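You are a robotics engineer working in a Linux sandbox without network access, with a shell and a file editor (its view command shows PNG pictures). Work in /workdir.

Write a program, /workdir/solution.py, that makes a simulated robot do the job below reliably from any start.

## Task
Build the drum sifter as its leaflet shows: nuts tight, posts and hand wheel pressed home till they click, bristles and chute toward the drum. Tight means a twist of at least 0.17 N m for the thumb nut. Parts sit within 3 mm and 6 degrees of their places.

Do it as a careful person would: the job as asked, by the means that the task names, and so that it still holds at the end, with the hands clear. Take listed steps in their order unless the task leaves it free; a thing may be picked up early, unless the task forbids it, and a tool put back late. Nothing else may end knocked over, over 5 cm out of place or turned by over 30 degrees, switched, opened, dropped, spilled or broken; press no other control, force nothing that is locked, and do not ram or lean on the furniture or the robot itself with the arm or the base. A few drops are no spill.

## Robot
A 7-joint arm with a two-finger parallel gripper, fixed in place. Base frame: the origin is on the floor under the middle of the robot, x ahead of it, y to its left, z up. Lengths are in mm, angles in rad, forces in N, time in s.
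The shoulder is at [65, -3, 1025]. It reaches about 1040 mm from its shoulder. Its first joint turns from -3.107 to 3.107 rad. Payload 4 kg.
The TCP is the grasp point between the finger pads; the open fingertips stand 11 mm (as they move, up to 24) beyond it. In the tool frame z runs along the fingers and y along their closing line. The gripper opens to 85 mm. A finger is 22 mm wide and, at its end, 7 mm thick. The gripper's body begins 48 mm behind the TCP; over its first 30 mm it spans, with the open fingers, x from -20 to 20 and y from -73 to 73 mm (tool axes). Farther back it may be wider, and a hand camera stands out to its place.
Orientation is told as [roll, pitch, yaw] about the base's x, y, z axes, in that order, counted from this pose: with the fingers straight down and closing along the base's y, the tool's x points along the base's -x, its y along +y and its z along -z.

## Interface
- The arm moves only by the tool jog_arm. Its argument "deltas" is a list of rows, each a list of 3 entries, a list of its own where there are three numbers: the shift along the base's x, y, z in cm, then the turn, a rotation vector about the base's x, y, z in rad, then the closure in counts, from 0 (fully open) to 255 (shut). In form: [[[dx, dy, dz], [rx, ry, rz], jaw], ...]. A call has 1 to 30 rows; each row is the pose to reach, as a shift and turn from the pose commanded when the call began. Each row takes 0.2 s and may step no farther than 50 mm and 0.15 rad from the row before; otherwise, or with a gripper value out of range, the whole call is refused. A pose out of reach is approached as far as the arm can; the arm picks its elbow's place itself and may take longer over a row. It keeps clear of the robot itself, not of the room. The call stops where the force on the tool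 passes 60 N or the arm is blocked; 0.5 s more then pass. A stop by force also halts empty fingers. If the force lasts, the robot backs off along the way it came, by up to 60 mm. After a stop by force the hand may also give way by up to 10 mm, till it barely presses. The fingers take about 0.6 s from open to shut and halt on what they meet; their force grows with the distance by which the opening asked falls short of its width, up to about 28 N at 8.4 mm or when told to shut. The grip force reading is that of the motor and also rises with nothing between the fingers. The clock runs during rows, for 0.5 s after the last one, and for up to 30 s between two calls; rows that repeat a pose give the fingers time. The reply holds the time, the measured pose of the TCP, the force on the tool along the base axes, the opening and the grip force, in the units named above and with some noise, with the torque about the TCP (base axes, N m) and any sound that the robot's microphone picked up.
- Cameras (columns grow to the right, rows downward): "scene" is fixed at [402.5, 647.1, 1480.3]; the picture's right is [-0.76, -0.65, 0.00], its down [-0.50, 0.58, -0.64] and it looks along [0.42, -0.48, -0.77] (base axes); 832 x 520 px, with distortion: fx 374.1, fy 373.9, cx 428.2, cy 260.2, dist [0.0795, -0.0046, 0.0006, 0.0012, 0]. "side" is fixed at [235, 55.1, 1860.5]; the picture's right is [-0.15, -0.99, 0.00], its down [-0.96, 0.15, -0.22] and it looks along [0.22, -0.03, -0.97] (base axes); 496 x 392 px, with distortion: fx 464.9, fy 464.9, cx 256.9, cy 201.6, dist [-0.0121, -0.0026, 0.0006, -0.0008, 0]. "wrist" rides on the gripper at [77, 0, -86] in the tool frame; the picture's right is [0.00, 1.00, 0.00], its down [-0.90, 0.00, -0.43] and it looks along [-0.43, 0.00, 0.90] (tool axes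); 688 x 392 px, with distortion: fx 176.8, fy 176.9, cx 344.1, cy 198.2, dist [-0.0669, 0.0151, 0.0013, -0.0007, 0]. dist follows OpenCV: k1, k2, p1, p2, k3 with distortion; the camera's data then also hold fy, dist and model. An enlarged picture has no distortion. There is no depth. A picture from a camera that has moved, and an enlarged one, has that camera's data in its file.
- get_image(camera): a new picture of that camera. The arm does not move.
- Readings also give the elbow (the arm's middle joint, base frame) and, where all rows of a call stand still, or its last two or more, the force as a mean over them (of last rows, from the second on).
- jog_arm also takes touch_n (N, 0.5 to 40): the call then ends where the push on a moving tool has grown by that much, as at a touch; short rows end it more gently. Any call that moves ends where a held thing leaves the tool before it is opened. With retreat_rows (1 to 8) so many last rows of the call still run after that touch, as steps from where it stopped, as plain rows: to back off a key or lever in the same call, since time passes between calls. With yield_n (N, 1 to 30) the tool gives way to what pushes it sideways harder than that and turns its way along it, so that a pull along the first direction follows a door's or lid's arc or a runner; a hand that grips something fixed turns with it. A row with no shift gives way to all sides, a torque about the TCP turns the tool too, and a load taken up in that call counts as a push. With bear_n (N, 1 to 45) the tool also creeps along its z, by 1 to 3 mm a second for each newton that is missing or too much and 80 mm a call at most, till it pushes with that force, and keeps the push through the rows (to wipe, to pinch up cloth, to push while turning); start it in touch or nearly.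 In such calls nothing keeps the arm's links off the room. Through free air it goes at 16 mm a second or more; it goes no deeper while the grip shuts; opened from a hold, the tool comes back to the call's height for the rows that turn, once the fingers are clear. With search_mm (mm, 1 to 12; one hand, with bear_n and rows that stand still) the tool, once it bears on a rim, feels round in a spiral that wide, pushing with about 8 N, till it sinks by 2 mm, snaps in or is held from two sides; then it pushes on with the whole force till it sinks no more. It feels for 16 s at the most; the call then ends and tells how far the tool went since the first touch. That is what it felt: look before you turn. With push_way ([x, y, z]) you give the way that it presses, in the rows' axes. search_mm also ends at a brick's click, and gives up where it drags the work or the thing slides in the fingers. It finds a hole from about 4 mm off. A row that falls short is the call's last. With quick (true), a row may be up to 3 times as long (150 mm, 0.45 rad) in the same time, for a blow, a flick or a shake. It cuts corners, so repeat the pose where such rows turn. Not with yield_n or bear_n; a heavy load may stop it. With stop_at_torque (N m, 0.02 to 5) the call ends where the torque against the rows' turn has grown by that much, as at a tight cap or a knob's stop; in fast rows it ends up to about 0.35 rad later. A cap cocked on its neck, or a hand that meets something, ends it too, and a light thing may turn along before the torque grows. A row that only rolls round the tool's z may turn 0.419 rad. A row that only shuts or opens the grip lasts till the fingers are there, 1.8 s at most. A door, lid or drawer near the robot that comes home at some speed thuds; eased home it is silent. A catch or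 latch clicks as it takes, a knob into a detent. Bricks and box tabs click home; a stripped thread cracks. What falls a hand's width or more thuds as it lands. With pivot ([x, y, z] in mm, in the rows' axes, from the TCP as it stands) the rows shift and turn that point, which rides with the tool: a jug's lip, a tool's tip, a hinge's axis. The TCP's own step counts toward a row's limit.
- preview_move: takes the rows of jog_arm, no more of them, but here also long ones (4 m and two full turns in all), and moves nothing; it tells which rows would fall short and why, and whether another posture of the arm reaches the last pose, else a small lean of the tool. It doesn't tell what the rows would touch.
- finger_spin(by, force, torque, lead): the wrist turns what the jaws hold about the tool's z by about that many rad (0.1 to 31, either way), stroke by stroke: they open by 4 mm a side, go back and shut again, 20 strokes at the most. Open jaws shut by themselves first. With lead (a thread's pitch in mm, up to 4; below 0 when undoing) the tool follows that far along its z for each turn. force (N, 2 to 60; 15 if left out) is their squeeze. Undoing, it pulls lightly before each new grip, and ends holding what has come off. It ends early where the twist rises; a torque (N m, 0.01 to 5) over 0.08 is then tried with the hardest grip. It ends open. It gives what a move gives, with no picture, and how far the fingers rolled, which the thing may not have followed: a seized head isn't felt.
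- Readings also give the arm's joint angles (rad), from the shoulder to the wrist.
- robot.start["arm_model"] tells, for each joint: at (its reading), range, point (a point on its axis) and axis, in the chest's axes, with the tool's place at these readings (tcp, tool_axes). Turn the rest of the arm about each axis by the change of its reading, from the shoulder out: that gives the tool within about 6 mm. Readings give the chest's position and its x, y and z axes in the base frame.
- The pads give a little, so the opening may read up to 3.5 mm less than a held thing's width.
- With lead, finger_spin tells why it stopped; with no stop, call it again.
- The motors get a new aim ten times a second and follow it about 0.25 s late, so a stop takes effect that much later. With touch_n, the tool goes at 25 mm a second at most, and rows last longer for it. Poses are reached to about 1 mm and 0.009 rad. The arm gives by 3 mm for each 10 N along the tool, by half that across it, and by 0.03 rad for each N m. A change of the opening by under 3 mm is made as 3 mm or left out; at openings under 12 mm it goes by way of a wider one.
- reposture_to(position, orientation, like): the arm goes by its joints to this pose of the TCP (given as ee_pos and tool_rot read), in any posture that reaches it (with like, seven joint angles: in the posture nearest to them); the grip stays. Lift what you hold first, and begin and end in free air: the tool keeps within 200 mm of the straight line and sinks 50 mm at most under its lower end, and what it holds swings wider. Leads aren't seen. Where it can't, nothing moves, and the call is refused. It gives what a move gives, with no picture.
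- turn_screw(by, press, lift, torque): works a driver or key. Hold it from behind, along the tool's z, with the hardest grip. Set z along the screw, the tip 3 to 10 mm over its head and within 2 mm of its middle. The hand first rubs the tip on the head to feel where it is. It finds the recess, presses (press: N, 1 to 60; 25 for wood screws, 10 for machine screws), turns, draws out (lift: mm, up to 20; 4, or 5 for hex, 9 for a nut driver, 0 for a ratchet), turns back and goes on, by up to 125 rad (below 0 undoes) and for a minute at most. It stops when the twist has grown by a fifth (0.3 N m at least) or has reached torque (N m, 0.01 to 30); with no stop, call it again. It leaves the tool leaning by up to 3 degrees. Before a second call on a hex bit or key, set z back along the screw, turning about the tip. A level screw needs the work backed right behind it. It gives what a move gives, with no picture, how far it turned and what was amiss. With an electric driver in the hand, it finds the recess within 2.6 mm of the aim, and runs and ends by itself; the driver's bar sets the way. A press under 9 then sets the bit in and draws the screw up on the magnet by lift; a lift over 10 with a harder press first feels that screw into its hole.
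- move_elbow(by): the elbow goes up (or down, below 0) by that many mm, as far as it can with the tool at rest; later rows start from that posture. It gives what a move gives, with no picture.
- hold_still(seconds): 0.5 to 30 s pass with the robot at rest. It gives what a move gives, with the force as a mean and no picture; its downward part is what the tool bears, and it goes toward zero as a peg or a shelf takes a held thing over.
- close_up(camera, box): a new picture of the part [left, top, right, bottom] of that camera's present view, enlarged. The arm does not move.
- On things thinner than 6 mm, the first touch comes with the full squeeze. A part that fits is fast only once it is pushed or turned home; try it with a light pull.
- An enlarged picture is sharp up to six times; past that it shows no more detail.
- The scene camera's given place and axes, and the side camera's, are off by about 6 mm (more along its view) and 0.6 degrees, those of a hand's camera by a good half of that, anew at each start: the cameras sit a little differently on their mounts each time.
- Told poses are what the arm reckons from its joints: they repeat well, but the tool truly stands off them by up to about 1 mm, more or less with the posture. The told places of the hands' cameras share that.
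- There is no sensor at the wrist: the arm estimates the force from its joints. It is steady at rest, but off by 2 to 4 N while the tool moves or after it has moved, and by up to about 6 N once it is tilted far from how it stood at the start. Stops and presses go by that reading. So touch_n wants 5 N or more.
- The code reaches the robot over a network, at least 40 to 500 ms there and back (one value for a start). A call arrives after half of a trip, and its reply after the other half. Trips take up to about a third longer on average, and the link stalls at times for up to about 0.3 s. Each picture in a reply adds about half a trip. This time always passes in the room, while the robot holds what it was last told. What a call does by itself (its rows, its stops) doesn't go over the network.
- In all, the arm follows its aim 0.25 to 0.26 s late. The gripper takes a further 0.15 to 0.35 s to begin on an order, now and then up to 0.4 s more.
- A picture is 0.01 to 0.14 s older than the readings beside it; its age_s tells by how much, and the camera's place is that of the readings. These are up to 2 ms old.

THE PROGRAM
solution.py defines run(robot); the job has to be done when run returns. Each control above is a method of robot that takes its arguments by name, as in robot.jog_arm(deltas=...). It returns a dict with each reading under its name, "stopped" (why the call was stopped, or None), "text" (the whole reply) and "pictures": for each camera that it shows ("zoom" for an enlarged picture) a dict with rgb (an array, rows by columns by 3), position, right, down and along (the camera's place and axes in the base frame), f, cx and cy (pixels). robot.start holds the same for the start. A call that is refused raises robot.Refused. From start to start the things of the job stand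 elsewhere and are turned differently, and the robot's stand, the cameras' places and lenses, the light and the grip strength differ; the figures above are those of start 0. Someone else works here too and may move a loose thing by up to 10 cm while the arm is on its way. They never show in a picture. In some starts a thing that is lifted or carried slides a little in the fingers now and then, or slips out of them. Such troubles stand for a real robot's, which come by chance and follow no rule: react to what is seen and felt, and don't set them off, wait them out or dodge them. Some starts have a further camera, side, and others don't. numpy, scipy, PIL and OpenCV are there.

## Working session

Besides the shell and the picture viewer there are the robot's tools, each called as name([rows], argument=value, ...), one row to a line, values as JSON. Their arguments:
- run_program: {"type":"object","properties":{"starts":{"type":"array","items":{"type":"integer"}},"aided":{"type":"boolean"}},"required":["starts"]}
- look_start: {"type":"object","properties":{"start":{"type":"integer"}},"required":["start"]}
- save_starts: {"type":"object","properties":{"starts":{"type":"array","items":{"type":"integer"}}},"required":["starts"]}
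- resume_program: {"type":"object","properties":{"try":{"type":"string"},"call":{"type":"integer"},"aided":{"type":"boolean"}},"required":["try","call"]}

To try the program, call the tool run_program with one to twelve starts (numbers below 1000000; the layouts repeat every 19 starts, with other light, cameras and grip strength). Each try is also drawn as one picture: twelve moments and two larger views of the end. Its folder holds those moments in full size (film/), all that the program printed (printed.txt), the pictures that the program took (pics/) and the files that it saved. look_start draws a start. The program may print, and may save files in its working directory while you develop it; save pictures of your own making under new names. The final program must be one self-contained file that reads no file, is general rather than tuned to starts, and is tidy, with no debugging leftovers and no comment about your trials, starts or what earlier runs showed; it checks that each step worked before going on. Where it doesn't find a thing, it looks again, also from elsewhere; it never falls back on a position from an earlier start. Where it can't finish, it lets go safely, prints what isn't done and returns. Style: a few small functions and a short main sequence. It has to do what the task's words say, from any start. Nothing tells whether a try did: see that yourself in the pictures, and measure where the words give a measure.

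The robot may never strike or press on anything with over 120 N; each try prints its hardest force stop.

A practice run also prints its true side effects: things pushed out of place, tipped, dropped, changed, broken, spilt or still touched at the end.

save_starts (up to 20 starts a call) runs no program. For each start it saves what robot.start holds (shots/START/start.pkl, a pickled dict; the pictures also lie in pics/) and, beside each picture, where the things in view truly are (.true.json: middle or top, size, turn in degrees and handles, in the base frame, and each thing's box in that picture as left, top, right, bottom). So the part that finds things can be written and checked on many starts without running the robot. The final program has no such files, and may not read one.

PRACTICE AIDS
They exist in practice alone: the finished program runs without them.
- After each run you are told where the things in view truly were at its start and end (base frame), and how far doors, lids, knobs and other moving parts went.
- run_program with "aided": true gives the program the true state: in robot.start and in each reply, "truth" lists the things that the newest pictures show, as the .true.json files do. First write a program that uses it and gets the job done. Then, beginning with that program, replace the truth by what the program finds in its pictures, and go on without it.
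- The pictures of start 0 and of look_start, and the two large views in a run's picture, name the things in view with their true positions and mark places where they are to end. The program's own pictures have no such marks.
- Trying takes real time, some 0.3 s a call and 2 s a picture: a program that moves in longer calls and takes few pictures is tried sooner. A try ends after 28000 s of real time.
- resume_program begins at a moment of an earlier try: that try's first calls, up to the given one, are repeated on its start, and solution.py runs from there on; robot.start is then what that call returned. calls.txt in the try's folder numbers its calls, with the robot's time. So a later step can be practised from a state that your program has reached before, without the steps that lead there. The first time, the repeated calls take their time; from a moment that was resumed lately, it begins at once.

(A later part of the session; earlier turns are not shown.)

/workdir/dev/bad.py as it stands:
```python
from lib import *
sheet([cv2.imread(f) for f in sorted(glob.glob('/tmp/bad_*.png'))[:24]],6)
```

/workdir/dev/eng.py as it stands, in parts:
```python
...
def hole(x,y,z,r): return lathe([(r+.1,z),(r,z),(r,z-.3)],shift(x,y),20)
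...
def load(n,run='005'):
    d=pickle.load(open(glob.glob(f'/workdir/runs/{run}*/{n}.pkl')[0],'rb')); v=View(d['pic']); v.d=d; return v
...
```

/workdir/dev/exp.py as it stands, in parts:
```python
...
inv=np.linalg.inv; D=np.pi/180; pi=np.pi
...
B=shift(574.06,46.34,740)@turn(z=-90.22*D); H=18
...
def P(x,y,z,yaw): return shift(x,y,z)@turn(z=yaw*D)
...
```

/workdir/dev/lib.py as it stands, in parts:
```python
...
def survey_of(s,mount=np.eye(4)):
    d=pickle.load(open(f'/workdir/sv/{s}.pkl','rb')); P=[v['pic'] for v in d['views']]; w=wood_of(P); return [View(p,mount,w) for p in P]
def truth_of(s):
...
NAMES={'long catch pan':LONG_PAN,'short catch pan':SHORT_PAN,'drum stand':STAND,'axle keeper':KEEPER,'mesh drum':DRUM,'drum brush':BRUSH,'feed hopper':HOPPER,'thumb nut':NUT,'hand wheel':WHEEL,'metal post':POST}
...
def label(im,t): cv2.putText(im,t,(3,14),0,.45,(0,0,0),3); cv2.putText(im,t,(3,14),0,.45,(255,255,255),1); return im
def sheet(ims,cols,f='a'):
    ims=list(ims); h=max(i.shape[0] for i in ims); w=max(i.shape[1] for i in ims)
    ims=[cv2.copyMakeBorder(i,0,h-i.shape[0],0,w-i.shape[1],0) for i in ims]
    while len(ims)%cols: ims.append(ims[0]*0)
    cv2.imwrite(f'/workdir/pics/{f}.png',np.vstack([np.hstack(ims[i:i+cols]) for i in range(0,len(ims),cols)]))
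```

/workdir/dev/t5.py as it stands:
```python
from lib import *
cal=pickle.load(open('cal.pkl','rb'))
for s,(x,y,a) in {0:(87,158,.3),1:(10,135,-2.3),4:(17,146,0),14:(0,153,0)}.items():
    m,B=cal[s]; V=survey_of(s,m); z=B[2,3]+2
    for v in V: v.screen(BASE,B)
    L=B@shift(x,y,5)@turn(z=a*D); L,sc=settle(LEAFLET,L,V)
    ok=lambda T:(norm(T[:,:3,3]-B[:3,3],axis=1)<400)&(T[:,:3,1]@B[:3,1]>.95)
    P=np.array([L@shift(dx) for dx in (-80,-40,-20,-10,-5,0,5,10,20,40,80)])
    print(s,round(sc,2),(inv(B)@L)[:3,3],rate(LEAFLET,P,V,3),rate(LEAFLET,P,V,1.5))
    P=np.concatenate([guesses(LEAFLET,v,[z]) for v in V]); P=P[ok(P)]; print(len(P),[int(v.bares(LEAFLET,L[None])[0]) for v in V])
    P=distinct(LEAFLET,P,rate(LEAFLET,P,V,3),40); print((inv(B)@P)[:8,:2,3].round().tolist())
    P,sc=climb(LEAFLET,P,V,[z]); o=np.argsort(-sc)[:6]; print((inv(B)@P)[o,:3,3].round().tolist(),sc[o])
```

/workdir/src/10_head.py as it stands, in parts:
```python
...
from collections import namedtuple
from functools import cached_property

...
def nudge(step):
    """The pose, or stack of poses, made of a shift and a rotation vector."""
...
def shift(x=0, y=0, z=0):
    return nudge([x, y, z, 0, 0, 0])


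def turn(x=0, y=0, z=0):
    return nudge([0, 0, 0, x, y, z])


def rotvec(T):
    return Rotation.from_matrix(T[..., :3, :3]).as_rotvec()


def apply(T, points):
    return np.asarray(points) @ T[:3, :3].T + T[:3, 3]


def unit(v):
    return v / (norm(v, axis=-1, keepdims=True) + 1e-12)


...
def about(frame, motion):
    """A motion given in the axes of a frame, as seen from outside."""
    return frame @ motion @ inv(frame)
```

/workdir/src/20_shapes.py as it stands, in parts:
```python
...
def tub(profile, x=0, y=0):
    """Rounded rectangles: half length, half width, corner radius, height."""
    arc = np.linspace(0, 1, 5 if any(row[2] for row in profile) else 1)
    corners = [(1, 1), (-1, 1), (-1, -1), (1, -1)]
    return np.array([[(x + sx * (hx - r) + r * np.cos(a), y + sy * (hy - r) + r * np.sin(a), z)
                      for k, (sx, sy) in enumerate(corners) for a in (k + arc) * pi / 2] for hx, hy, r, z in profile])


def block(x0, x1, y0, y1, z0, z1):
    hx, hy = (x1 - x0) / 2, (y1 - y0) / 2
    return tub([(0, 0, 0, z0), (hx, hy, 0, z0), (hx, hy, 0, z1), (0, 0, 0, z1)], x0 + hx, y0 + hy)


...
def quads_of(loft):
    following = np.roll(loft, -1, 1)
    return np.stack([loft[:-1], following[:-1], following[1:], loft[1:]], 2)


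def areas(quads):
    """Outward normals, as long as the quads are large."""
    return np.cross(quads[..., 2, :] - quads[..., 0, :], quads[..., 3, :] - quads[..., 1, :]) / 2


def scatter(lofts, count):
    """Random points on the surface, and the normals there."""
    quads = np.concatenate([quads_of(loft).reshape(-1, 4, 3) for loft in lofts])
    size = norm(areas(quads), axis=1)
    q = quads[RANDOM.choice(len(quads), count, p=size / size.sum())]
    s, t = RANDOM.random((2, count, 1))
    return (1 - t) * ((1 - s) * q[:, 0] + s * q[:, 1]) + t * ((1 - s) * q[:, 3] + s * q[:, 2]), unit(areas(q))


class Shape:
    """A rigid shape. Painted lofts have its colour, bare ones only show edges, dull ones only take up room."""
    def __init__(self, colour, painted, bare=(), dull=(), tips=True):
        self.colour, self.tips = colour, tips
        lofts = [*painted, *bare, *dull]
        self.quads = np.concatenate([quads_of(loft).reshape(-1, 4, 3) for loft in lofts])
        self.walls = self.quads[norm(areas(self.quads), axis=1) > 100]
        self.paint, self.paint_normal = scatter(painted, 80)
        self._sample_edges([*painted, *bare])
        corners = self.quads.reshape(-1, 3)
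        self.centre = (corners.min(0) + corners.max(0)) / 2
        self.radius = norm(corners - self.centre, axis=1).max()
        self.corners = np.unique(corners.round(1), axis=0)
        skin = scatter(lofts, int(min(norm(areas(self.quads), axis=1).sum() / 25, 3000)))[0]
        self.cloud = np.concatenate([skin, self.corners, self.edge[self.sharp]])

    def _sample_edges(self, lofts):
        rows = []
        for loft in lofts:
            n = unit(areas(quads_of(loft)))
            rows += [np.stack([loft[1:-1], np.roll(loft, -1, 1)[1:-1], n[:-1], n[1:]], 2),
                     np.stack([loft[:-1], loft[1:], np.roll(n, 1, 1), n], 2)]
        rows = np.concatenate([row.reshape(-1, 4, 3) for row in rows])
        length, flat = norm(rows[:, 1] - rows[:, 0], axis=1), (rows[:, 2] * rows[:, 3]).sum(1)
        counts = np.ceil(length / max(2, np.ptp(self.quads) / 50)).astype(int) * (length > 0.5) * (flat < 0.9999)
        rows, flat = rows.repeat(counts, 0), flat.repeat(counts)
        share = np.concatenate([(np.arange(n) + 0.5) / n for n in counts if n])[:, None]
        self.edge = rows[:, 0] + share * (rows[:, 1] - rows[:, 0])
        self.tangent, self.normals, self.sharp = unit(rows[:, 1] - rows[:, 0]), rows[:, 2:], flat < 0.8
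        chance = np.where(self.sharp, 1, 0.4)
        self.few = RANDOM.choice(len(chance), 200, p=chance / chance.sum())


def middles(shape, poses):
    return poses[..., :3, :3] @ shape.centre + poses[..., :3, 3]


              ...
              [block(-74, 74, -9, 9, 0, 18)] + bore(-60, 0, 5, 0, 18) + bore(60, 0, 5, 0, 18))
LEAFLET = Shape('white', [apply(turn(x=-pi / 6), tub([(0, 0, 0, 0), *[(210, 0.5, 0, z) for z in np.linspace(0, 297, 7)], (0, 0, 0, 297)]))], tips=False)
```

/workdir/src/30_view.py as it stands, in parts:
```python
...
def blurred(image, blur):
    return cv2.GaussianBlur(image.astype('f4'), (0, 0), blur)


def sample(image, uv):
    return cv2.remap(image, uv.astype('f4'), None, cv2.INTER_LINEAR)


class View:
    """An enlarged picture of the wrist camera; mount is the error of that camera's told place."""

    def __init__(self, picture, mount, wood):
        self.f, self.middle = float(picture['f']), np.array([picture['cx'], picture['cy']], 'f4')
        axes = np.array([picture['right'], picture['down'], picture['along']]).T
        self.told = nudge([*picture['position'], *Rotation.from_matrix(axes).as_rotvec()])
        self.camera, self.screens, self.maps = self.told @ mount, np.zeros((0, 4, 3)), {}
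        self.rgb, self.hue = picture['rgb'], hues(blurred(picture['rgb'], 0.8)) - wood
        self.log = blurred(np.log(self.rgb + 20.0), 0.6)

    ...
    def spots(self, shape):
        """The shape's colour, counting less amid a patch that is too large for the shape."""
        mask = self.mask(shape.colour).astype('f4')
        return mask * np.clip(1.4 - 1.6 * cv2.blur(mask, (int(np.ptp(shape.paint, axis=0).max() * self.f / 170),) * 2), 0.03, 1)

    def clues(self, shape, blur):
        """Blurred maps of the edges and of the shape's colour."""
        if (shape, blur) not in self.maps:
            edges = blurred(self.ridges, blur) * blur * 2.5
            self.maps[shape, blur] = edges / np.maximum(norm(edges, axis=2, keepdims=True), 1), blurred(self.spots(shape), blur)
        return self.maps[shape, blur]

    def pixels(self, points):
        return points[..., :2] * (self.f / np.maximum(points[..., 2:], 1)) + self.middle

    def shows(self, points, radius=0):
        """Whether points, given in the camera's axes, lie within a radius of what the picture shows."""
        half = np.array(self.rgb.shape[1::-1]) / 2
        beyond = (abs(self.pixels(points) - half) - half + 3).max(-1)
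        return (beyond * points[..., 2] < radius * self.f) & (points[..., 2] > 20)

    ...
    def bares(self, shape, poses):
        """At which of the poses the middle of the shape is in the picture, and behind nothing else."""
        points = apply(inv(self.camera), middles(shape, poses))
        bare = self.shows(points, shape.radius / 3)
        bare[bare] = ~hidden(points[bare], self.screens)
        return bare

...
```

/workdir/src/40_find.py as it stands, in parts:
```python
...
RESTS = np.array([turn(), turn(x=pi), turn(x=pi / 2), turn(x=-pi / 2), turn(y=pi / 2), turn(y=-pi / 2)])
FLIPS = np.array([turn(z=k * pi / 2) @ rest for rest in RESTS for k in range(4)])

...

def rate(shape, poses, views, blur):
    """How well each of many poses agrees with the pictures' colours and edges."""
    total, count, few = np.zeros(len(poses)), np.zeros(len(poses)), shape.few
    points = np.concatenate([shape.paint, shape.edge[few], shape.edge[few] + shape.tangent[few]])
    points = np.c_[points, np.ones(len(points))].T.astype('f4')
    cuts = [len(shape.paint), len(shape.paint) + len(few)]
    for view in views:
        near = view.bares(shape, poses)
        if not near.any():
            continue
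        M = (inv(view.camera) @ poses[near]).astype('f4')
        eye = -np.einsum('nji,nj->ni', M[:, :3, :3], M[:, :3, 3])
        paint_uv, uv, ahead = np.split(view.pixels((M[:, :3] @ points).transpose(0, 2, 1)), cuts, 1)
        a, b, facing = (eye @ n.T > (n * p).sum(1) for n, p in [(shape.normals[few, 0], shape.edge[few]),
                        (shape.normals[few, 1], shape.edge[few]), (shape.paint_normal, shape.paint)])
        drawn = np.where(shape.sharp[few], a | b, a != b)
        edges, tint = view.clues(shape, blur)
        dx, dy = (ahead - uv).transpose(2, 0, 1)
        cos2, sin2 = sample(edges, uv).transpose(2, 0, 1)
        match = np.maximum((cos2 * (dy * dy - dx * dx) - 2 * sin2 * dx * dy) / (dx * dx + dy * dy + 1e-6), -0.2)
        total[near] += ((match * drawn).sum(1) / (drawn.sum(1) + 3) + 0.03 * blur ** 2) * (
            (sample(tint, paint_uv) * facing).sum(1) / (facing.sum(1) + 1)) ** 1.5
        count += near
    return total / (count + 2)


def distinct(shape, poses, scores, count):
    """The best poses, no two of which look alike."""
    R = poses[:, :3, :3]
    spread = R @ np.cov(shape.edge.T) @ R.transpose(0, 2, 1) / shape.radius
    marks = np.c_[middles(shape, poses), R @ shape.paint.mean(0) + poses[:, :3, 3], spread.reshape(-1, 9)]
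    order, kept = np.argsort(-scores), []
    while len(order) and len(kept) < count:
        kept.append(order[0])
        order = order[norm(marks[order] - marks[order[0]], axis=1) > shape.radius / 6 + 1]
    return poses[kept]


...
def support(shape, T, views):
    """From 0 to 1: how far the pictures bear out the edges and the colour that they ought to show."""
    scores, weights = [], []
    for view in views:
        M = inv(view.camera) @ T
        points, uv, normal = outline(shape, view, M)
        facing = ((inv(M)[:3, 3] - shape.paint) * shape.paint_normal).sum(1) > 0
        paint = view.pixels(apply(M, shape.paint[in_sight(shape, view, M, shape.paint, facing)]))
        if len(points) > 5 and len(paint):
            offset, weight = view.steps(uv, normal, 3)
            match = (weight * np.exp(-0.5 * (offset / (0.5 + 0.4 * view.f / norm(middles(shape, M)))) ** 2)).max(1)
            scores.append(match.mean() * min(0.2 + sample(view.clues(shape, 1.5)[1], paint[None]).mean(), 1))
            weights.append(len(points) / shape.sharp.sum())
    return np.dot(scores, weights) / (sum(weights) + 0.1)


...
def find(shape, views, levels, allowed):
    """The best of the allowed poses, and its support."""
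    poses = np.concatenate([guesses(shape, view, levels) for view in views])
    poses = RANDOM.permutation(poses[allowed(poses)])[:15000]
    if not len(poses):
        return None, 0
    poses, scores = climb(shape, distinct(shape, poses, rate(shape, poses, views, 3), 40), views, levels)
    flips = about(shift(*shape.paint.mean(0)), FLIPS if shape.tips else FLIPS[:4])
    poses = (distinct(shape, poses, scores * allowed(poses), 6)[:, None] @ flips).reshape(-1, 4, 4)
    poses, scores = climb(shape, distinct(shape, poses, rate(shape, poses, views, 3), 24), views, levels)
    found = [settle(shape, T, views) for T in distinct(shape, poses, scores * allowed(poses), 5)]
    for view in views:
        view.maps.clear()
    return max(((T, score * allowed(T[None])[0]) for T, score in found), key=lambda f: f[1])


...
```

```bash
cd /workdir; python3 - <<'E'
p='src/40_find.py'; s=open(p).read()
old=s[s.index('def rate('):s.index('def distinct(')]
new='''def rate(shape, poses, views, blur):
    """How well each of many poses agrees with the pictures: edges along its own, its colour within and not around."""
    total, weight = np.zeros((2, len(poses)))
    edge, normals, sharp = shape.edge[shape.few], shape.normals[shape.few], shape.sharp[shape.few]
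    points = np.concatenate([edge, edge + shape.tangent[shape.few], edge + 6 * unit(normals.sum(1)), shape.paint])
    points, cuts = np.c_[points, np.ones(len(points))].T.astype('f4'), len(edge) * np.arange(1, 4)
    for view in views:
        near = view.bares(shape, poses)
        if not near.any():
            continue
        M = (inv(view.camera) @ poses[near]).astype('f4')
        eye = -np.einsum('nji,nj->ni', M[:, :3, :3], M[:, :3, 3])
        uv, ahead, around, within = np.split(view.pixels((M[:, :3] @ points).transpose(0, 2, 1)), cuts, 1)
        a, b, facing = (eye @ n.T > (n * p).sum(1) for n, p in
                        [(normals[:, 0], edge), (normals[:, 1], edge), (shape.paint_normal, shape.paint)])
        edges, tint = view.clues(shape, blur)
        (cos2, sin2, shown), (dx, dy) = sample(edges, uv).transpose(2, 0, 1), (ahead - uv).transpose(2, 0, 1)
        match = np.maximum((cos2 * (dy * dy - dx * dx) - 2 * sin2 * dx * dy) / (dx * dx + dy * dy + 1e-6), -0.2)
        colour = (mean_of(*sample(tint, within).transpose(2, 0, 1), facing)
                  - 0.8 * mean_of(*sample(tint, around).transpose(2, 0, 1), (a != b) & shape.painted[shape.few]))
        total[near] += shown.mean(1) * colour.clip(0) * (mean_of(match, shown, np.where(sharp, a | b, a != b)) + blur / 20)
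        weight[near] += shown.mean(1)
    return total / (weight + 1.5)


'''
new='''def mean_of(values, shown, chosen):
    return (values * chosen).sum(1) / ((shown * chosen).sum(1) + 2)


'''+new
s=s.replace(old,new)
s=s.replace("paint[None]).mean(), 1))","paint[None])[..., 0].mean(), 1))")
open(p,'w').write(s)
p='src/30_view.py'; s=open(p).read()
old=s[s.index("    def clues("):s.index("    def pixels(")]
s=s.replace(old,'''    def clues(self, shape, blur):
        """Blurred maps of the edges and of the shape's colour, each with a last layer of ones."""
        if (shape, blur) not in self.maps:
            edges, tint = blurred(self.ridges, blur) * blur * 2.5, blurred(self.spots(shape), blur)
            edges /= np.maximum(norm(edges, axis=2, keepdims=True), 1)
            self.maps[shape, blur] = [np.dstack([layers, np.ones_like(tint)]) for layers in (edges, tint)]
        return self.maps[shape, blur]

''')
s=s.replace("bare = self.shows(points, shape.radius / 3)","bare = self.shows(points, shape.radius * 0.7)")
s=s.replace("1.4 - 1.6 * cv2.blur","1.6 - 1.6 * cv2.blur")
open(p,'w').write(s)
p='src/20_shapes.py'; s=open(p).read()
s=s.replace("self._sample_edges([*painted, *bare])","self._sample_edges(painted, bare)")
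old=s[s.index("    def _sample_edges("):s.index("def middles(")]
s=s.replace(old,'''    def _sample_edges(self, painted, bare):
        """Points along the folds, with their direction and the normals of the two faces that meet there."""
        coloured = np.concatenate([folds(loft) for loft in painted])
        rows = np.concatenate([coloured] + [folds(loft) for loft in bare])
        length, flat = norm(rows[:, 1] - rows[:, 0], axis=1), (rows[:, 2] * rows[:, 3]).sum(1)
        counts = np.ceil(length / max(2, np.ptp(self.quads) / 50)).astype(int) * (length > 0.5) * (flat < 0.9999)
        index = np.arange(len(rows)).repeat(counts)
        rows, share = rows[index], np.concatenate([(np.arange(n) + 0.5) / n for n in counts if n])[:, None]
        self.edge, self.tangent = rows[:, 0] + share * (rows[:, 1] - rows[:, 0]), unit(rows[:, 1] - rows[:, 0])
        self.normals, self.sharp, self.painted = rows[:, 2:], flat[index] < 0.8, index < len(coloured)
        chance = np.where(self.sharp, 1, 0.4)
        self.few = RANDOM.choice(len(chance), 160, p=chance / chance.sum())


''')
s=s.replace("def scatter(",'''def folds(loft):
    """Where two quads meet: both ends and both normals."""
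    n = unit(areas(quads_of(loft)))
    return np.concatenate([np.stack([loft[1:-1], np.roll(loft, -1, 1)[1:-1], n[:-1], n[1:]], 2).reshape(-1, 4, 3),
                           np.stack([loft[:-1], loft[1:], np.roll(n, 1, 1), n], 2).reshape(-1, 4, 3)])


def scatter(''')
open(p,'w').write(s)
E
cd dev; python3 t5.py; python3 - <<'E'
from lib import *
for n,sh in NAMES.items(): print(n,len(sh.edge),sh.sharp.sum(),sh.sharp[sh.few].sum(),sh.painted[sh.few].sum(),len(sh.walls),len(sh.cloud))
E
```

```text
0 0.79 [ 87.218 158.143   5.545] [0.113 0.18  0.155 0.195 0.236 0.297 0.225 0.194 0.165 0.144 0.091] [0.092 0.167 0.144 0.18  0.183 0.292 0.178 0.175 0.152 0.133 0.081]
7161 [0, 0, 0, 0, 0, 0, 1, 1, 1, 0, 0, 0, 0, 1, 1, 0, 0, 0, 0]
[[80.0, 160.0], [44.0, 159.0], [128.0, 164.0], [75.0, 128.0], [6.0, 153.0], [163.0, 156.0], [89.0, 115.0], [-95.0, 119.0]]
[[88.0, 157.0, 4.0], [87.0, 157.0, 5.0], [88.0, 157.0, 5.0], [88.0, 158.0, 3.0], [87.0, 158.0, 3.0], [87.0, 158.0, 2.0]] [0.306 0.305 0.303 0.303 0.302 0.301]
1 0.74 [  9.602 135.415   5.589] [0.107 0.163 0.136 0.181 0.213 0.352 0.241 0.187 0.166 0.147 0.12 ] [0.087 0.146 0.117 0.154 0.149 0.334 0.175 0.151 0.14  0.127 0.097]
7054 [0, 0, 0, 0, 0, 1, 1, 1, 0, 0, 0, 0, 0, 1, 1, 1, 0, 0, 0]
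[[14.0, 142.0], [-58.0, 140.0], [13.0, 100.0], [53.0, 140.0], [49.0, 87.0], [-203.0, 143.0], [52.0, 141.0], [-1.0, 167.0]]
[[10.0, 134.0, 7.0], [10.0, 134.0, 7.0], [10.0, 134.0, 7.0], [10.0, 134.0, 7.0], [10.0, 133.0, 7.0], [11.0, 135.0, 7.0]] [0.357 0.357 0.356 0.355 0.352 0.352]
4 0.75 [ 16.448 146.448   5.735] [0.139 0.185 0.178 0.225 0.272 0.347 0.239 0.178 0.141 0.112 0.086] [0.118 0.167 0.164 0.197 0.202 0.335 0.175 0.146 0.126 0.099 0.076]
7376 [0, 0, 0, 0, 0, 1, 1, 1, 0, 0, 0, 0, 0, 1, 1, 1, 0, 0, 0]
[[18.0, 153.0], [-22.0, 143.0], [20.0, 118.0], [-66.0, 138.0], [24.0, 179.0], [-162.0, 134.0], [53.0, 147.0], [225.0, 155.0]]
[[17.0, 145.0, 5.0], [16.0, 145.0, 6.0], [16.0, 144.0, 7.0], [17.0, 145.0, 6.0], [16.0, 144.0, 7.0], [17.0, 144.0, 7.0]] [0.357 0.356 0.355 0.355 0.355 0.354]
14 0.84 [  0.339 153.345   4.886] [0.13  0.11  0.097 0.142 0.224 0.339 0.26  0.223 0.172 0.12  0.098] [0.11  0.108 0.084 0.139 0.137 0.338 0.181 0.164 0.137 0.106 0.082]
9451 [0, 0, 0, 0, 0, 1, 1, 1, 0, 0, 0, 0, 0, 1, 1, 1, 1, 1, 1]
[[1.0, 143.0], [30.0, 102.0], [-3.0, 219.0], [29.0, 151.0], [-8.0, 255.0], [-7.0, 185.0], [-13.0, 292.0], [17.0, 174.0]]
[[2.0, 153.0, 4.0], [1.0, 151.0, 7.0], [1.0, 151.0, 7.0], [1.0, 151.0, 7.0], [2.0, 152.0, 3.0], [0.0, 152.0, 6.0]] [0.342 0.341 0.341 0.34  0.34  0.34 ]
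long catch pan 1194 694 131 160 20 2597
short catch pan 1212 612 123 160 20 1745
drum stand 540 540 160 142 20 1663
axle keeper 284 284 160 122 12 696
mesh drum 2208 960 94 108 24 4365
drum brush 520 520 160 58 24 1501
feed hopper 1094 554 113 148 40 2038
thumb nut 384 192 113 160 0 448
hand wheel 792 432 114 160 0 818
metal post 1320 96 34 37 24 507
```

```bash
cd /workdir/dev; rm -f /tmp/bad_*; export OMP_NUM_THREADS=1 OPENBLAS_NUM_THREADS=1; (python3 t8.py 0 1 2 3 4 5 6 7 8 9 > /tmp/o1 & python3 t8.py 10 11 12 13 14 15 16 17 18 > /tmp/o2; wait); cat /tmp/o1 /tmp/o2; python3 bad.py
```

```text
Still running in the background as job /tmp/bash_jobs.1000/3dbb0627a8d2 (pid 3197).
```

View /workdir/pics/a.png

```text
The path /workdir/pics/a.png does not exist. Please provide a valid path.
```

```bash
cat /tmp/o1 /tmp/o2
```

```text
0 L0.79 [ 87. 158.] |drum 61 |stan 68 56 |hopp 68 |pan 64 |pan 69 |brus 65 |keep 66 58 |whee 51 |post 58 58 44 20!119 |nut 75 72 71 64  t 60
1 L0.74 [ 10. 135.] |drum 48 |stan 51 57 |hopp 66 |pan 59 |pan 62 |brus 55 |keep 53 45 |whee 42 |post 66 45 41 36!738 |nut 73 71 70 63  t 67
2 L0.74 [  4. 153.] |drum 47 |stan 53 42 |hopp 64 |pan 54 |pan 56 |brus 56 |keep 59 58 |whee 44 |post 57 54 52 26!111 |nut 72 72 70 57  t 65
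3 L0.79 [ 18. 153.] |drum 56 |stan 62 54 |hopp 73 |pan 66 |pan 69 |brus 57 |keep 68 66 |whee 49 |post 65 61 56 33 |nut 75 70 70 62  t 65
4 L0.75 [ 17. 146.] |drum 49 |stan 54 64 |hopp 71 |pan 60 |pan 64 |brus 56 |keep 59 55 |whee 44 |post 53 45 40 33!814 |nut 74 74 60 40  t 64
5 L0.71 [-77. 138.] |drum 50 |stan 62 64 |hopp 71 |pan 61 |pan 65 |brus 62 |keep 61 59 |whee 53 |post 67 65 62 56 |nut 76 73 72 60  t 71
6 L0.71 [  0. 152.] |drum 50 |stan 44 42 |hopp 60 |pan 49 |pan 55 |brus 60 |keep 57 45 |whee 51 |post 59 57 56 31!132 |nut 60 58 55 46  t 70
7 L0.72 [  0. 153.] |drum 56 |stan 67 65 |hopp 65 |pan 61 |pan 60 |brus 67 |keep 63 61 |whee 44 |post 65 50 49 59!130 |nut 74 72 65 60  t 68
8 L0.71 [-31. 141.] |drum 46 |stan 52 54 |hopp 60 |pan 46 |pan 51 |brus 53 |keep 60 49 |whee 45 |post 55 43 38 38!154 |nut 72 65 66 55  t 66
9 L0.76 [ -0. 118.] |drum 53 |stan 59 53 |hopp 65 |pan 60 |pan 63 |brus 65 |keep 66 54 |whee 48 |post 63 51 47 43!171 |nut 74 72 71 69  t 60
10 L0.82 [ -3. 159.] |drum 61 |stan 56 49 |hopp 65 |pan 66 |pan 64 |brus 68 |keep 58 57 |whee 46 |post 68 66 59 52 |nut 76 67 63 52  t 68
11 L0.75 [ -2. 145.] |drum 44 |stan 52 22!14 |hopp 60 |pan 52 |pan 53 |brus 56 |keep 58 46 |whee 37 |post 56 54 53 56!433 |nut 64 49 43 40!888  t 63
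12 L0.74 [ 19. 139.] |drum 52 |stan 59 48 |hopp 67 |pan 61 |pan 60 |brus 60 |keep 62 45 |whee 50 |post 63 62 51 38 |nut 75 74 73 72  t 68
13 L0.70 [ 19. 156.] |drum 52 |stan 55 51 |hopp 66 |pan 54 |pan 58 |brus 58 |keep 64 50!139 |whee 47 |post 55 58 47 47!418 |nut 70 69 67 59  t 67
14 L0.84 [  0. 153.] |drum 58 |stan 64 42 |hopp 66 |pan 65 |pan 68 |brus 58 |keep 62 56!459 |whee 53 |post 66 62 61 62 |nut 75 71 70 70  t 75
15 L0.70 [ 17. 149.] |drum 48 |stan 56 54 |hopp 62 |pan 50 |pan 53 |brus 56 |keep 59 53 |whee 48 |post 59 55 53 35!170 |nut 73 66 65 56  t 70
16 L0.72 [-68. 152.] |drum 48 |stan 56 52 |hopp 66 |pan 62 |pan 62 |brus 54 |keep 54 64 |whee 50 |post 62 60 58 57 |nut 72 69 69 58  t 60
17 L0.76 [ 49. 139.] |drum 50 |stan 57 34 |hopp 68 |pan 58 |pan 63 |brus 60 |keep 45 40 |whee 40 |post 59 59 44 42 |nut 77 74 74 56  t 67
18 L0.77 [-10. 148.] |drum 59 |stan 67 52 |hopp 72 |pan 61 |pan 68 |brus 66 |keep 44 62 |whee 44!19 |post 64 62 52 41 |nut 77 75 72 68  t 61
```

View /workdir/pics/a.png

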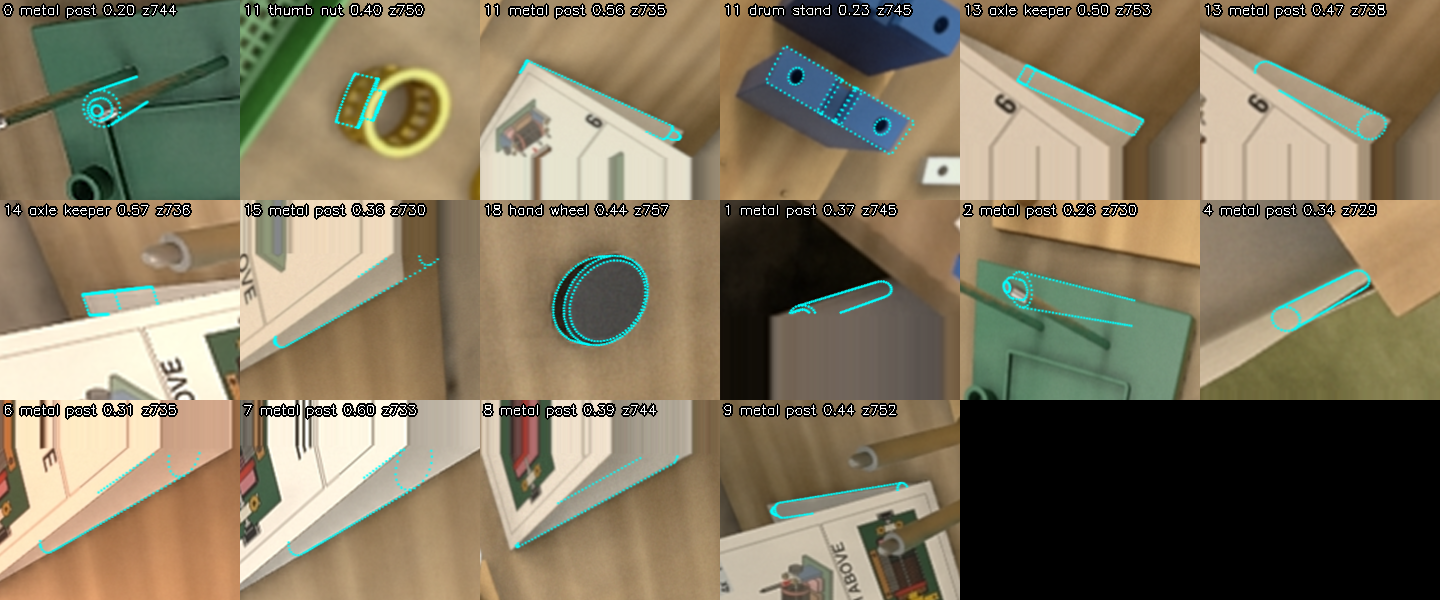

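```bash
cd /workdir/dev; cat > t9.py <<'E'
from lib import *
cal=pickle.load(open('cal.pkl','rb')); ims=[]
def proj(p,P):
    R=np.array([p['right'],p['down'],p['along']]); K=np.array([[p['f'],0,p['cx']],[0,p['fy'],p['cy']],[0,0,1]])
    c=(P.reshape(-1,3)-p['position'])@R.T
    uv=cv2.projectPoints(c,np.zeros(3),np.zeros(3),K,np.array(p['dist']))[0][:,0]; uv[c[:,2]<50]=-9
    return uv.reshape(P.shape[:-1]+(2,)).astype('f4')
for s in (0,2,7,9,10,12):
    p=pickle.load(open(f'/workdir/sv/{s}.pkl','rb'))['start']['pictures']['scene']; B=cal[s][1].copy(); B[2,3]=740
    x,y=np.meshgrid(np.arange(-750,750,2.),np.arange(450,-400,-2.)); im=cv2.remap(p['rgb'][:,:,::-1].copy(),proj(p,apply(B,np.dstack([x,y,0*x]))),None,1)
    for g in range(-300,451,100): cv2.line(im,(0,(450-g)//2),(750,(450-g)//2),(255,255,0),1); cv2.putText(im,str(g),(0,(450-g)//2-2),0,.4,(255,255,255))
    for g in range(-600,601,200): cv2.putText(im,'|'+str(g),((g+750)//2,420),0,.4,(255,255,255))
    ims.append(label(im,f'   {s} {B[:2,3].round()}'))
sheet(ims,2)
E
python3 t9.py
```

```text
(no output)
```

View /workdir/pics/a.png

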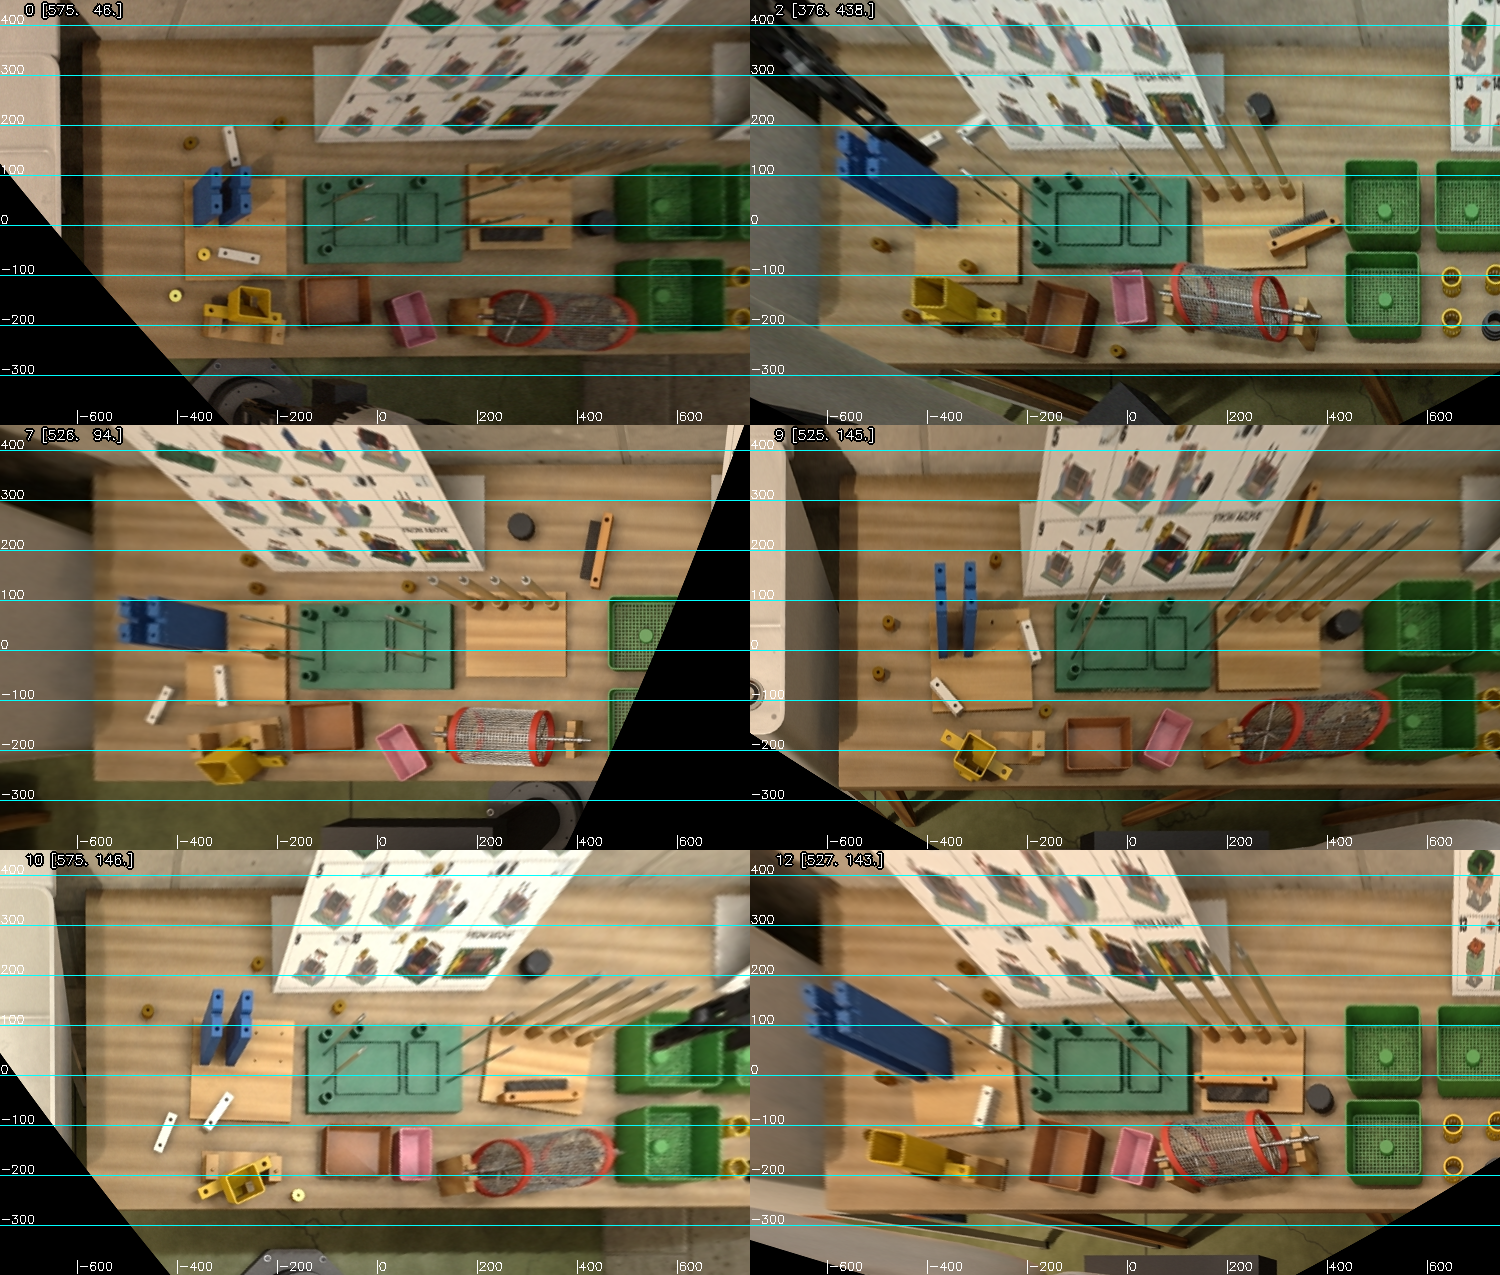

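```bash
cd /workdir; python3 - <<'E'
import pickle,numpy as np
print([ (pickle.load(open(f'shots/{s}/start.pkl','rb'))['chest position'][2]) for s in range(19)])
d=pickle.load(open('shots/0/start.pkl','rb')); print(d.keys()); print([(j['range']) for j in d['arm_model']['joints']] if 'joints' in d['arm_model'] else d['arm_model'])
E
grep -h -i -E "spin|rolled|twist" runs/01[0-3]*/printed.txt | cut -c1-420 | head -8; grep -h -E "fine" runs/012_start0/printed.txt | cut -c1-150 | head -8;  grep -h -E "since the first" runs/01[0-3]*/printed.txt | cut -c1-520 | head -4
```

```text
[1024.9, 1025.0, 1024.8, 1024.7, 1024.8, 1024.7, 1024.8, 1024.8, 1024.8, 1024.9, 1024.8, 1025.0, 1024.8, 1024.9, 1024.8, 1025.0, 1024.7, 1024.8, 1024.9]
dict_keys(['stopped', 'text', 'time_s', 'ee_pos', 'tool_rot', 'force', 'moment', 'gripper_width', 'grip_force', 'joint angles', 'elbow', 'chest position', 'chest axes', 'pictures', 'arm_model'])
{'at': [1.04353, 0.33301, -0.01484, 1.63921, 0.00768, 1.16745, 2.08131], 'range': [[-3.05433, 3.05433], [-2.19911, 2.19911], [-3.05433, 3.05433], [0.03491, 2.53073], [-3.05433, 3.05433], [-2.04204, 2.04204], [-3.05433, 3.05433]], 'point': [[60.0, 0.0, -128.4], [64.6, -2.7, 0.0], [104.7, 53.5, 198.8], [133.8, 116.1, 397.7], [222.1, 286.5, 316.3], [269.6, 371.7, 274.9], [270.0, 371.9, 107.5]], 'axis': [[0.0, 0.0, 1.0], [-0.8642, 0.5032, 0.0], [-0.1645, -0.2824, -0.9451], [-0.8712, 0.491, 0.0049], [-0.4503, -0.8029, 0.3906], [-0.8726, 0.4884, -0.0022], [-0.0029, -0.0008, 1.0]], 'slides': [False, False, False, False, False, False, False], 'tcp': [270.4, 372.0, -34.6], 'tool_axes': [[-1.0, -0.0003, -0.0029], [-0.0003, 1.0, 0.0008], [0.0029, 0.0008, -1.0]]}
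spin [547.9, 165.9, 902.4] [0.004, 0.002, -0.004] F [2.3, -1.0, 0.0] M [0.2, 0.32, 0.01] w 32.3 0.0 ['mean force: [1.35, -1.13, -0.02]', 'fingers rolled: 15.708', 'strokes: 6']
spin [546.4, 165.9, 897.5] [0.005, -0.01, -0.009] F [0.4, -1.5, -0.7] M [0.42, -0.03, 0.1] w 33.3 0.0 ['mean force: [1.07, -1.9, -1.33]', 'fingers rolled: 15.708', 'strokes: 6']
spin [547.6, 165.7, 895.6] [-0.007, 0.001, 2.766] F [1.3, -1.6, 0.2] M [0.25, 0.28, -0.06] w 32.3 0.2 ['mean force: [1.16, -1.66, 0.19]', 'fingers rolled: 6.51', 'strokes: 5', 'stopped: the twist at the wrist rose to the torque asked for']
spin [547.9, -74.2, 906.1] [-0.014, -0.007, -0.537] F [0.8, -0.8, -0.6] M [0.21, -0.06, 0.03] w 32.3 0.1 ['mean force: [0.86, -0.72, -1.09]', 'fingers rolled: 16.232', 'strokes: 6']
spin [548.6, -73.5, 901.1] [-0.023, 0.005, -0.555] F [0.8, 0.0, 0.1] M [0.17, 0.06, -0.14] w 32.3 0.1 ['mean force: [0.18, -0.45, -0.85]', 'fingers rolled: 15.708', 'strokes: 6']
spin [547.9, -73.6, 898.7] [0.014, 0.01, 2.222] F [1.9, -0.6, -0.7] M [-0.06, 0.21, 0.1] w 32.3 0.1 ['mean force: [1.88, -0.55, -0.72]', 'fingers rolled: 9.652', 'strokes: 6', 'stopped: the twist at the wrist rose to the torque asked for']
  fine [([0.2, -0.0, -0.9], 0.0057)] [ 0.3 -0.1  0.6] 0.0074
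  fine [([-0.6, 0.4, -0.4], 0.003)] [-0.  -0.6  0.4] 0.0021
  fine [([0.2, -0.3, 0.8], 0.0062)] [-0.5  0.3 -1.2] 0.0054
  fine [([0.2, 0.6, -1.1], 0.0029)] [-0.2 -0.5 -0.2] 0.0064
search [575.5, 165.3, 886.7] [-0.007, -0.002, 3.138] F [1.2, -0.1, -0.1] M [0.08, 0.31, 0.27] w 17.9 27.6 ['mean force: [-0.01, -0.61, 5.64]', 'the tool went since the first touch: [1.1, -0.3, -10.1]', 'stopped in row 3: it sank and bears again, or is held from two sides; the commanded pose is now the measured one']
search [580.5, -76.1, 896.3] [0.005, -0.351, 3.14] F [2.4, 0.0, 1.1] M [0.25, 0.24, -0.05] w 17.9 27.9 ['mean force: [1.18, -0.84, 6.44]', 'the tool went since the first touch: [1.5, -3.8, -14.0]', 'stopped in row 3: it sank and bears again, or is held from two sides; the commanded pose is now the measured one']
post3 search [640.2, -14.4, 888.4] [-0.005, 0.007, 3.117] F [2.3, -1.0, 8.2] M [-0.05, 0.32, -0.08] w 13.6 27.7 ['mean force: [1.43, -0.59, 7.21]', 'the tool went since the first touch: [-2.1, -0.4, -0.5]']
post3 search [639.3, -9.4, 887.6] [0.0, 0.004, 3.119] F [0.3, -1.8, 7.7] M [-0.14, 0.22, 0.19] w 13.6 27.7 ['mean force: [1.37, -0.92, 7.44]', 'the tool went since the first touch: [-0.2, 3.7, -0.6]']
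```

```bash
cd /workdir; python3 - <<'E'
p='src/10_head.py'; s=open(p).read()
s=s.replace("from functools import cached_property","from functools import cached_property, lru_cache")
s=s.replace("def unit(v):",'''def place_of(poses, point=(0, 0, 0)):
    """Where a point of a frame, or of each in a stack, lies."""
    return poses[..., :3, :3] @ np.asarray(point, float) + poses[..., :3, 3]


def unit(v):''')
s=s.replace("def rotvec(T):",'''def steps_about(axis, count):
    """A full circle of turns about x, y or z."""
    return nudge(np.outer(np.arange(count) * 2 * pi / count, np.eye(6)[3 + 'xyz'.index(axis)]))


def product(first, second):
    """Each pose of one stack followed by each of another."""
    return (np.reshape(first, (-1, 1, 4, 4)) @ np.reshape(second, (-1, 4, 4))).reshape(-1, 4, 4)


def rotvec(T):''')
open(p,'w').write(s)
p='src/20_shapes.py'; s=open(p).read()
s=s.replace("return poses[..., :3, :3] @ shape.centre + poses[..., :3, 3]","return place_of(poses, shape.centre)")
old=s[s.index("LEAFLET ="):]
s=s.replace(old,'''SHEET = tub([(0, 0, 0, 0), *[(210, 0.5, 0, z) for z in np.linspace(0, 297, 16)], (0, 0, 0, 297)])
LEAFLET = Shape('white', [apply(turn(x=-pi / 6), SHEET)], dull=[block(-212, 212, 3, 200, 0, 1)], tips=False)
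''')
open(p,'w').write(s)
p='src/40_find.py'; s=open(p).read()
s=s.replace("FLIPS = np.array([turn(z=k * pi / 2) @ rest for rest in RESTS for k in range(4)])","FLIPS = product(steps_about('z', 4), RESTS)")
s=s.replace("FLIPS if shape.tips else FLIPS[:4])","FLIPS if shape.tips else FLIPS[::6])")
s=s.replace("poses = (distinct(shape, poses, scores * allowed(poses), 6)[:, None] @ flips).reshape(-1, 4, 4)","poses = product(distinct(shape, poses, scores * allowed(poses), 6), flips)")
s=s.replace("R @ shape.paint.mean(0) + poses[:, :3, 3]","place_of(poses, shape.paint.mean(0))")
open(p,'w').write(s)
E
cat > src/50_arm.py <<'E'


# ---------------------------------------------------------------- the arm and its hand

DOWN = turn(y=pi)
SHOULDER, UPPER_ARM, FOREARM, WRIST = np.array([60, 0, 1025]), 420.8, 314.4, 309.5
OPEN = 85.3


def fingertip(width):
    """How far the fingertips stand beyond the TCP."""
    return np.sqrt(57.15 ** 2 - (width / 2 - 4.9) ** 2) - 32.6


def hand_boxes(width):
    """Fingers, links, body and camera in the tool's axes, each by its lower and upper bounds in x, y and z."""
    h, t = width / 2, fingertip(width)
    finger = [(-11, 11, h, h + 7.5, t - 38, t), (-8, 8, h + 7.5, h + 13, t - 38, t - 6),
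              (-14, 14, h + 2, h + 32, t - 58, t - 38), (-17.5, 17.5, 12, max(62, h + 32), -92, t - 55)]
    return np.array(finger + [(x0, x1, -y1, -y0, z0, z1) for x0, x1, y0, y1, z0, z1 in finger] + [
        (-20, 20, -42, 42, -103, -49), (-40, 40, -40, 40, -220, -103), (-56, -36, -12, 12, -122, -84),
        (63, 100, -13, 13, -116, -84), (36, 70, -13, 13, -128, -103), (33, 78, -46, 46, -166, -146)])


@lru_cache(None)
def hand(width):
    """The hand's walls, and points all over them."""
    lofts = [block(*box) for box in hand_boxes(width)]
    walls = np.concatenate([quads_of(loft).reshape(-1, 4, 3) for loft in lofts])
    tips = scatter(lofts[:2] + lofts[4:6], 300)[0]
    return Hand(walls, np.concatenate([np.unique(walls.reshape(-1, 3), axis=0), tips, scatter(lofts, 900)[0]]))


Hand = namedtuple('Hand', 'walls cloud')


def posture(poses):
    """For tool poses: the arm's heading, the forearm's pitch, the three wrist joints and the elbow's bend."""
    x, y, z = (place_of(poses, (0, 0, -WRIST)) - SHOULDER).T
    bend = np.arccos(np.clip((x * x + y * y + z * z - UPPER_ARM ** 2 - FOREARM ** 2) / (2 * UPPER_ARM * FOREARM), -1, 1))
    pitch = np.arctan2(np.hypot(x, y), z) + np.arctan2(UPPER_ARM * np.sin(bend), FOREARM + UPPER_ARM * np.cos(bend))
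    forearm = np.c_[np.arctan2(y, x), pitch]
    M = Rotation.from_euler('ZY', forearm).inv().as_matrix() @ poses[:, :3, :3]
    return np.c_[forearm, np.arctan2(M[:, 1, 2], M[:, 0, 2]), np.arccos(M[:, 2, 2].clip(-1, 1)),
                 np.arctan2(-M[:, 2, 1], M[:, 2, 0]), bend]


def strain(poses):
    """A cost that rises toward the joints' limits and is prohibitive beyond them."""
    joints = posture(poses)[:, 2:]
    excess = np.maximum([-1.2, 0.55, -1.7, 0.55] - joints, joints - [1.2, 1.75, 1.7, 2.25]) / [0.7, 0.25, 0.9, 0.3]
    return (2 * excess.clip(0) ** 2 + 200 * (excess > 1)).sum(1)


def route(start, end):
    """Poses along a straight line; the tool turns as it would by its joints."""
    ends = posture(np.array([start, end]))
    for count in range(1, 200):
        share = np.linspace(0, 1, count + 1)[:, None]
        joints = ends[0] + share * (ends[1] - ends[0])
        turns = Rotation.from_euler('ZY', joints[:, :2]) * Rotation.from_euler('ZYZ', joints[:, 2:5] + [0, 0, pi])
        if norm(place_of(end) - place_of(start)) < 44 * count and (turns[1:] * turns[:-1].inv()).magnitude().max() < 0.13:
            break
    return nudge(np.c_[place_of(start) + share * (place_of(end) - place_of(start)), turns.as_rotvec()])[1:]


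class Arm:
    def __init__(self, robot):
        self.robot, self.closure = robot, 0
        self.note(robot.start)
        self.lens = robot.start['pictures']['wrist']
        self.camera = inv(self.pose) @ camera_pose(self.lens)

    def note(self, reply):
        self.pose = nudge([*reply['ee_pos'], *Rotation.from_euler('xyz', reply['tool_rot']).as_rotvec()]) @ DOWN
        self.width, self.text, self.stopped = reply['gripper_width'], reply['text'], reply['stopped']
        log_reply(reply)  # dev

    def follow(self, poses, **options):
        """Goes through the poses; false where something stopped the arm."""
        for first in range(0, len(poses), 30):
            rows = [[((place_of(T) - place_of(self.pose)) / 10).tolist(), rotvec(T @ inv(self.pose)).tolist(), self.closure]
                    for T in poses[first:first + 30]]
            self.note(self.robot.jog_arm(deltas=rows, **options))
            if self.stopped:
                return False
        return True

    def slide(self, target, step=20, **options):
        """Goes straight to the target, by so many mm a row."""
        way = np.r_[place_of(target) - place_of(self.pose), rotvec(target @ inv(self.pose))]
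        count = int(max(norm(way[:3]) / step, norm(way[3:]) / 0.1)) + 1
        frame = shift(*place_of(self.pose))
        return self.follow(about(frame, nudge(np.outer(np.arange(1, count + 1) / count, way))) @ self.pose, **options)

    def grip(self, width):
        self.closure = int(np.clip(255 * (1 - width / OPEN), 0, 255))
        self.follow([self.pose])

    def feel(self, way, force, spiral):
        """Presses on and feels round for the hole."""
        self.follow([self.pose] * 3, bear_n=force, search_mm=spiral, push_way=list(map(float, way)))

    def picture(self, point, radius):
        """An enlarged picture of what lies within a radius of a point."""
        x, y, z = apply(inv(self.pose @ self.camera), point)
        lens, size = self.lens, np.array(self.lens['rgb'].shape[1::-1])
        half = size / 2 * np.clip(radius / max(z, 1) * lens['f'] / (size[1] / 2), 0.2, 0.6)
        middle = np.clip(np.array([x, y]) / max(z, 1) * lens['f'] + [lens['cx'], lens['cy']], half, size - half)
        box = np.r_[middle - half, middle + half].astype(int).tolist()
        return self.robot.close_up(camera='wrist', box=box)['pictures']['zoom']
E
python3 - <<'E'
p='/workdir/src/30_view.py'; s=open(p).read()
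s=s.replace("""        axes = np.array([picture['right'], picture['down'], picture['along']]).T
        self.told = nudge([*picture['position'], *Rotation.from_matrix(axes).as_rotvec()])
""","        self.told = camera_pose(picture)\n")
s=s.replace("class View:","""def camera_pose(picture):
    axes = np.array([picture['right'], picture['down'], picture['along']]).T
    return nudge([*picture['position'], *Rotation.from_matrix(axes).as_rotvec()])


class View:""")
open(p,'w').write(s)
E
cd dev; cat > t10.py <<'E'
from lib import *
d=pickle.load(open('/workdir/sv/1.pkl','rb'))
P=np.array([nudge([*v['p'],*Rotation.from_matrix(v['R']).as_rotvec()]) for v in d['views']])
print(posture(P)[[0,8,12,18]]); print(np.array([v['q'] for v in d['views']])[[0,8,12,18]]); print(strain(P))
r=route(P[3],P[14]); print(len(r),np.abs(r[-1]-P[14]).max())
E
python3 t10.py
```

```text
[[ 1.917  1.591  0.002  1.547 -1.574  1.029]
 [-0.456  1.588  0.002  1.556 -1.569  1.019]
 [-0.567  1.835  0.007  1.007  1.563  1.965]
 [ 1.849  1.831 -0.001  1.016  1.566  1.961]]
[[ 1.731  0.592 -0.38   1.018  0.208  1.562  1.438]
 [-0.304  0.572  0.309  1.028 -0.168  1.566  1.682]
 [ 0.059 -0.171  0.531  1.977  0.124  1.016 -1.705]
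 [ 1.41  -0.131 -0.368  1.951 -0.077  1.019 -1.47 ]]
[0. 0. 0. 0. 0. 0. 0. 0. 0. 0. 0. 0. 0. 0. 0. 0. 0. 0. 0.]
31 1.4210854715202004e-14
```

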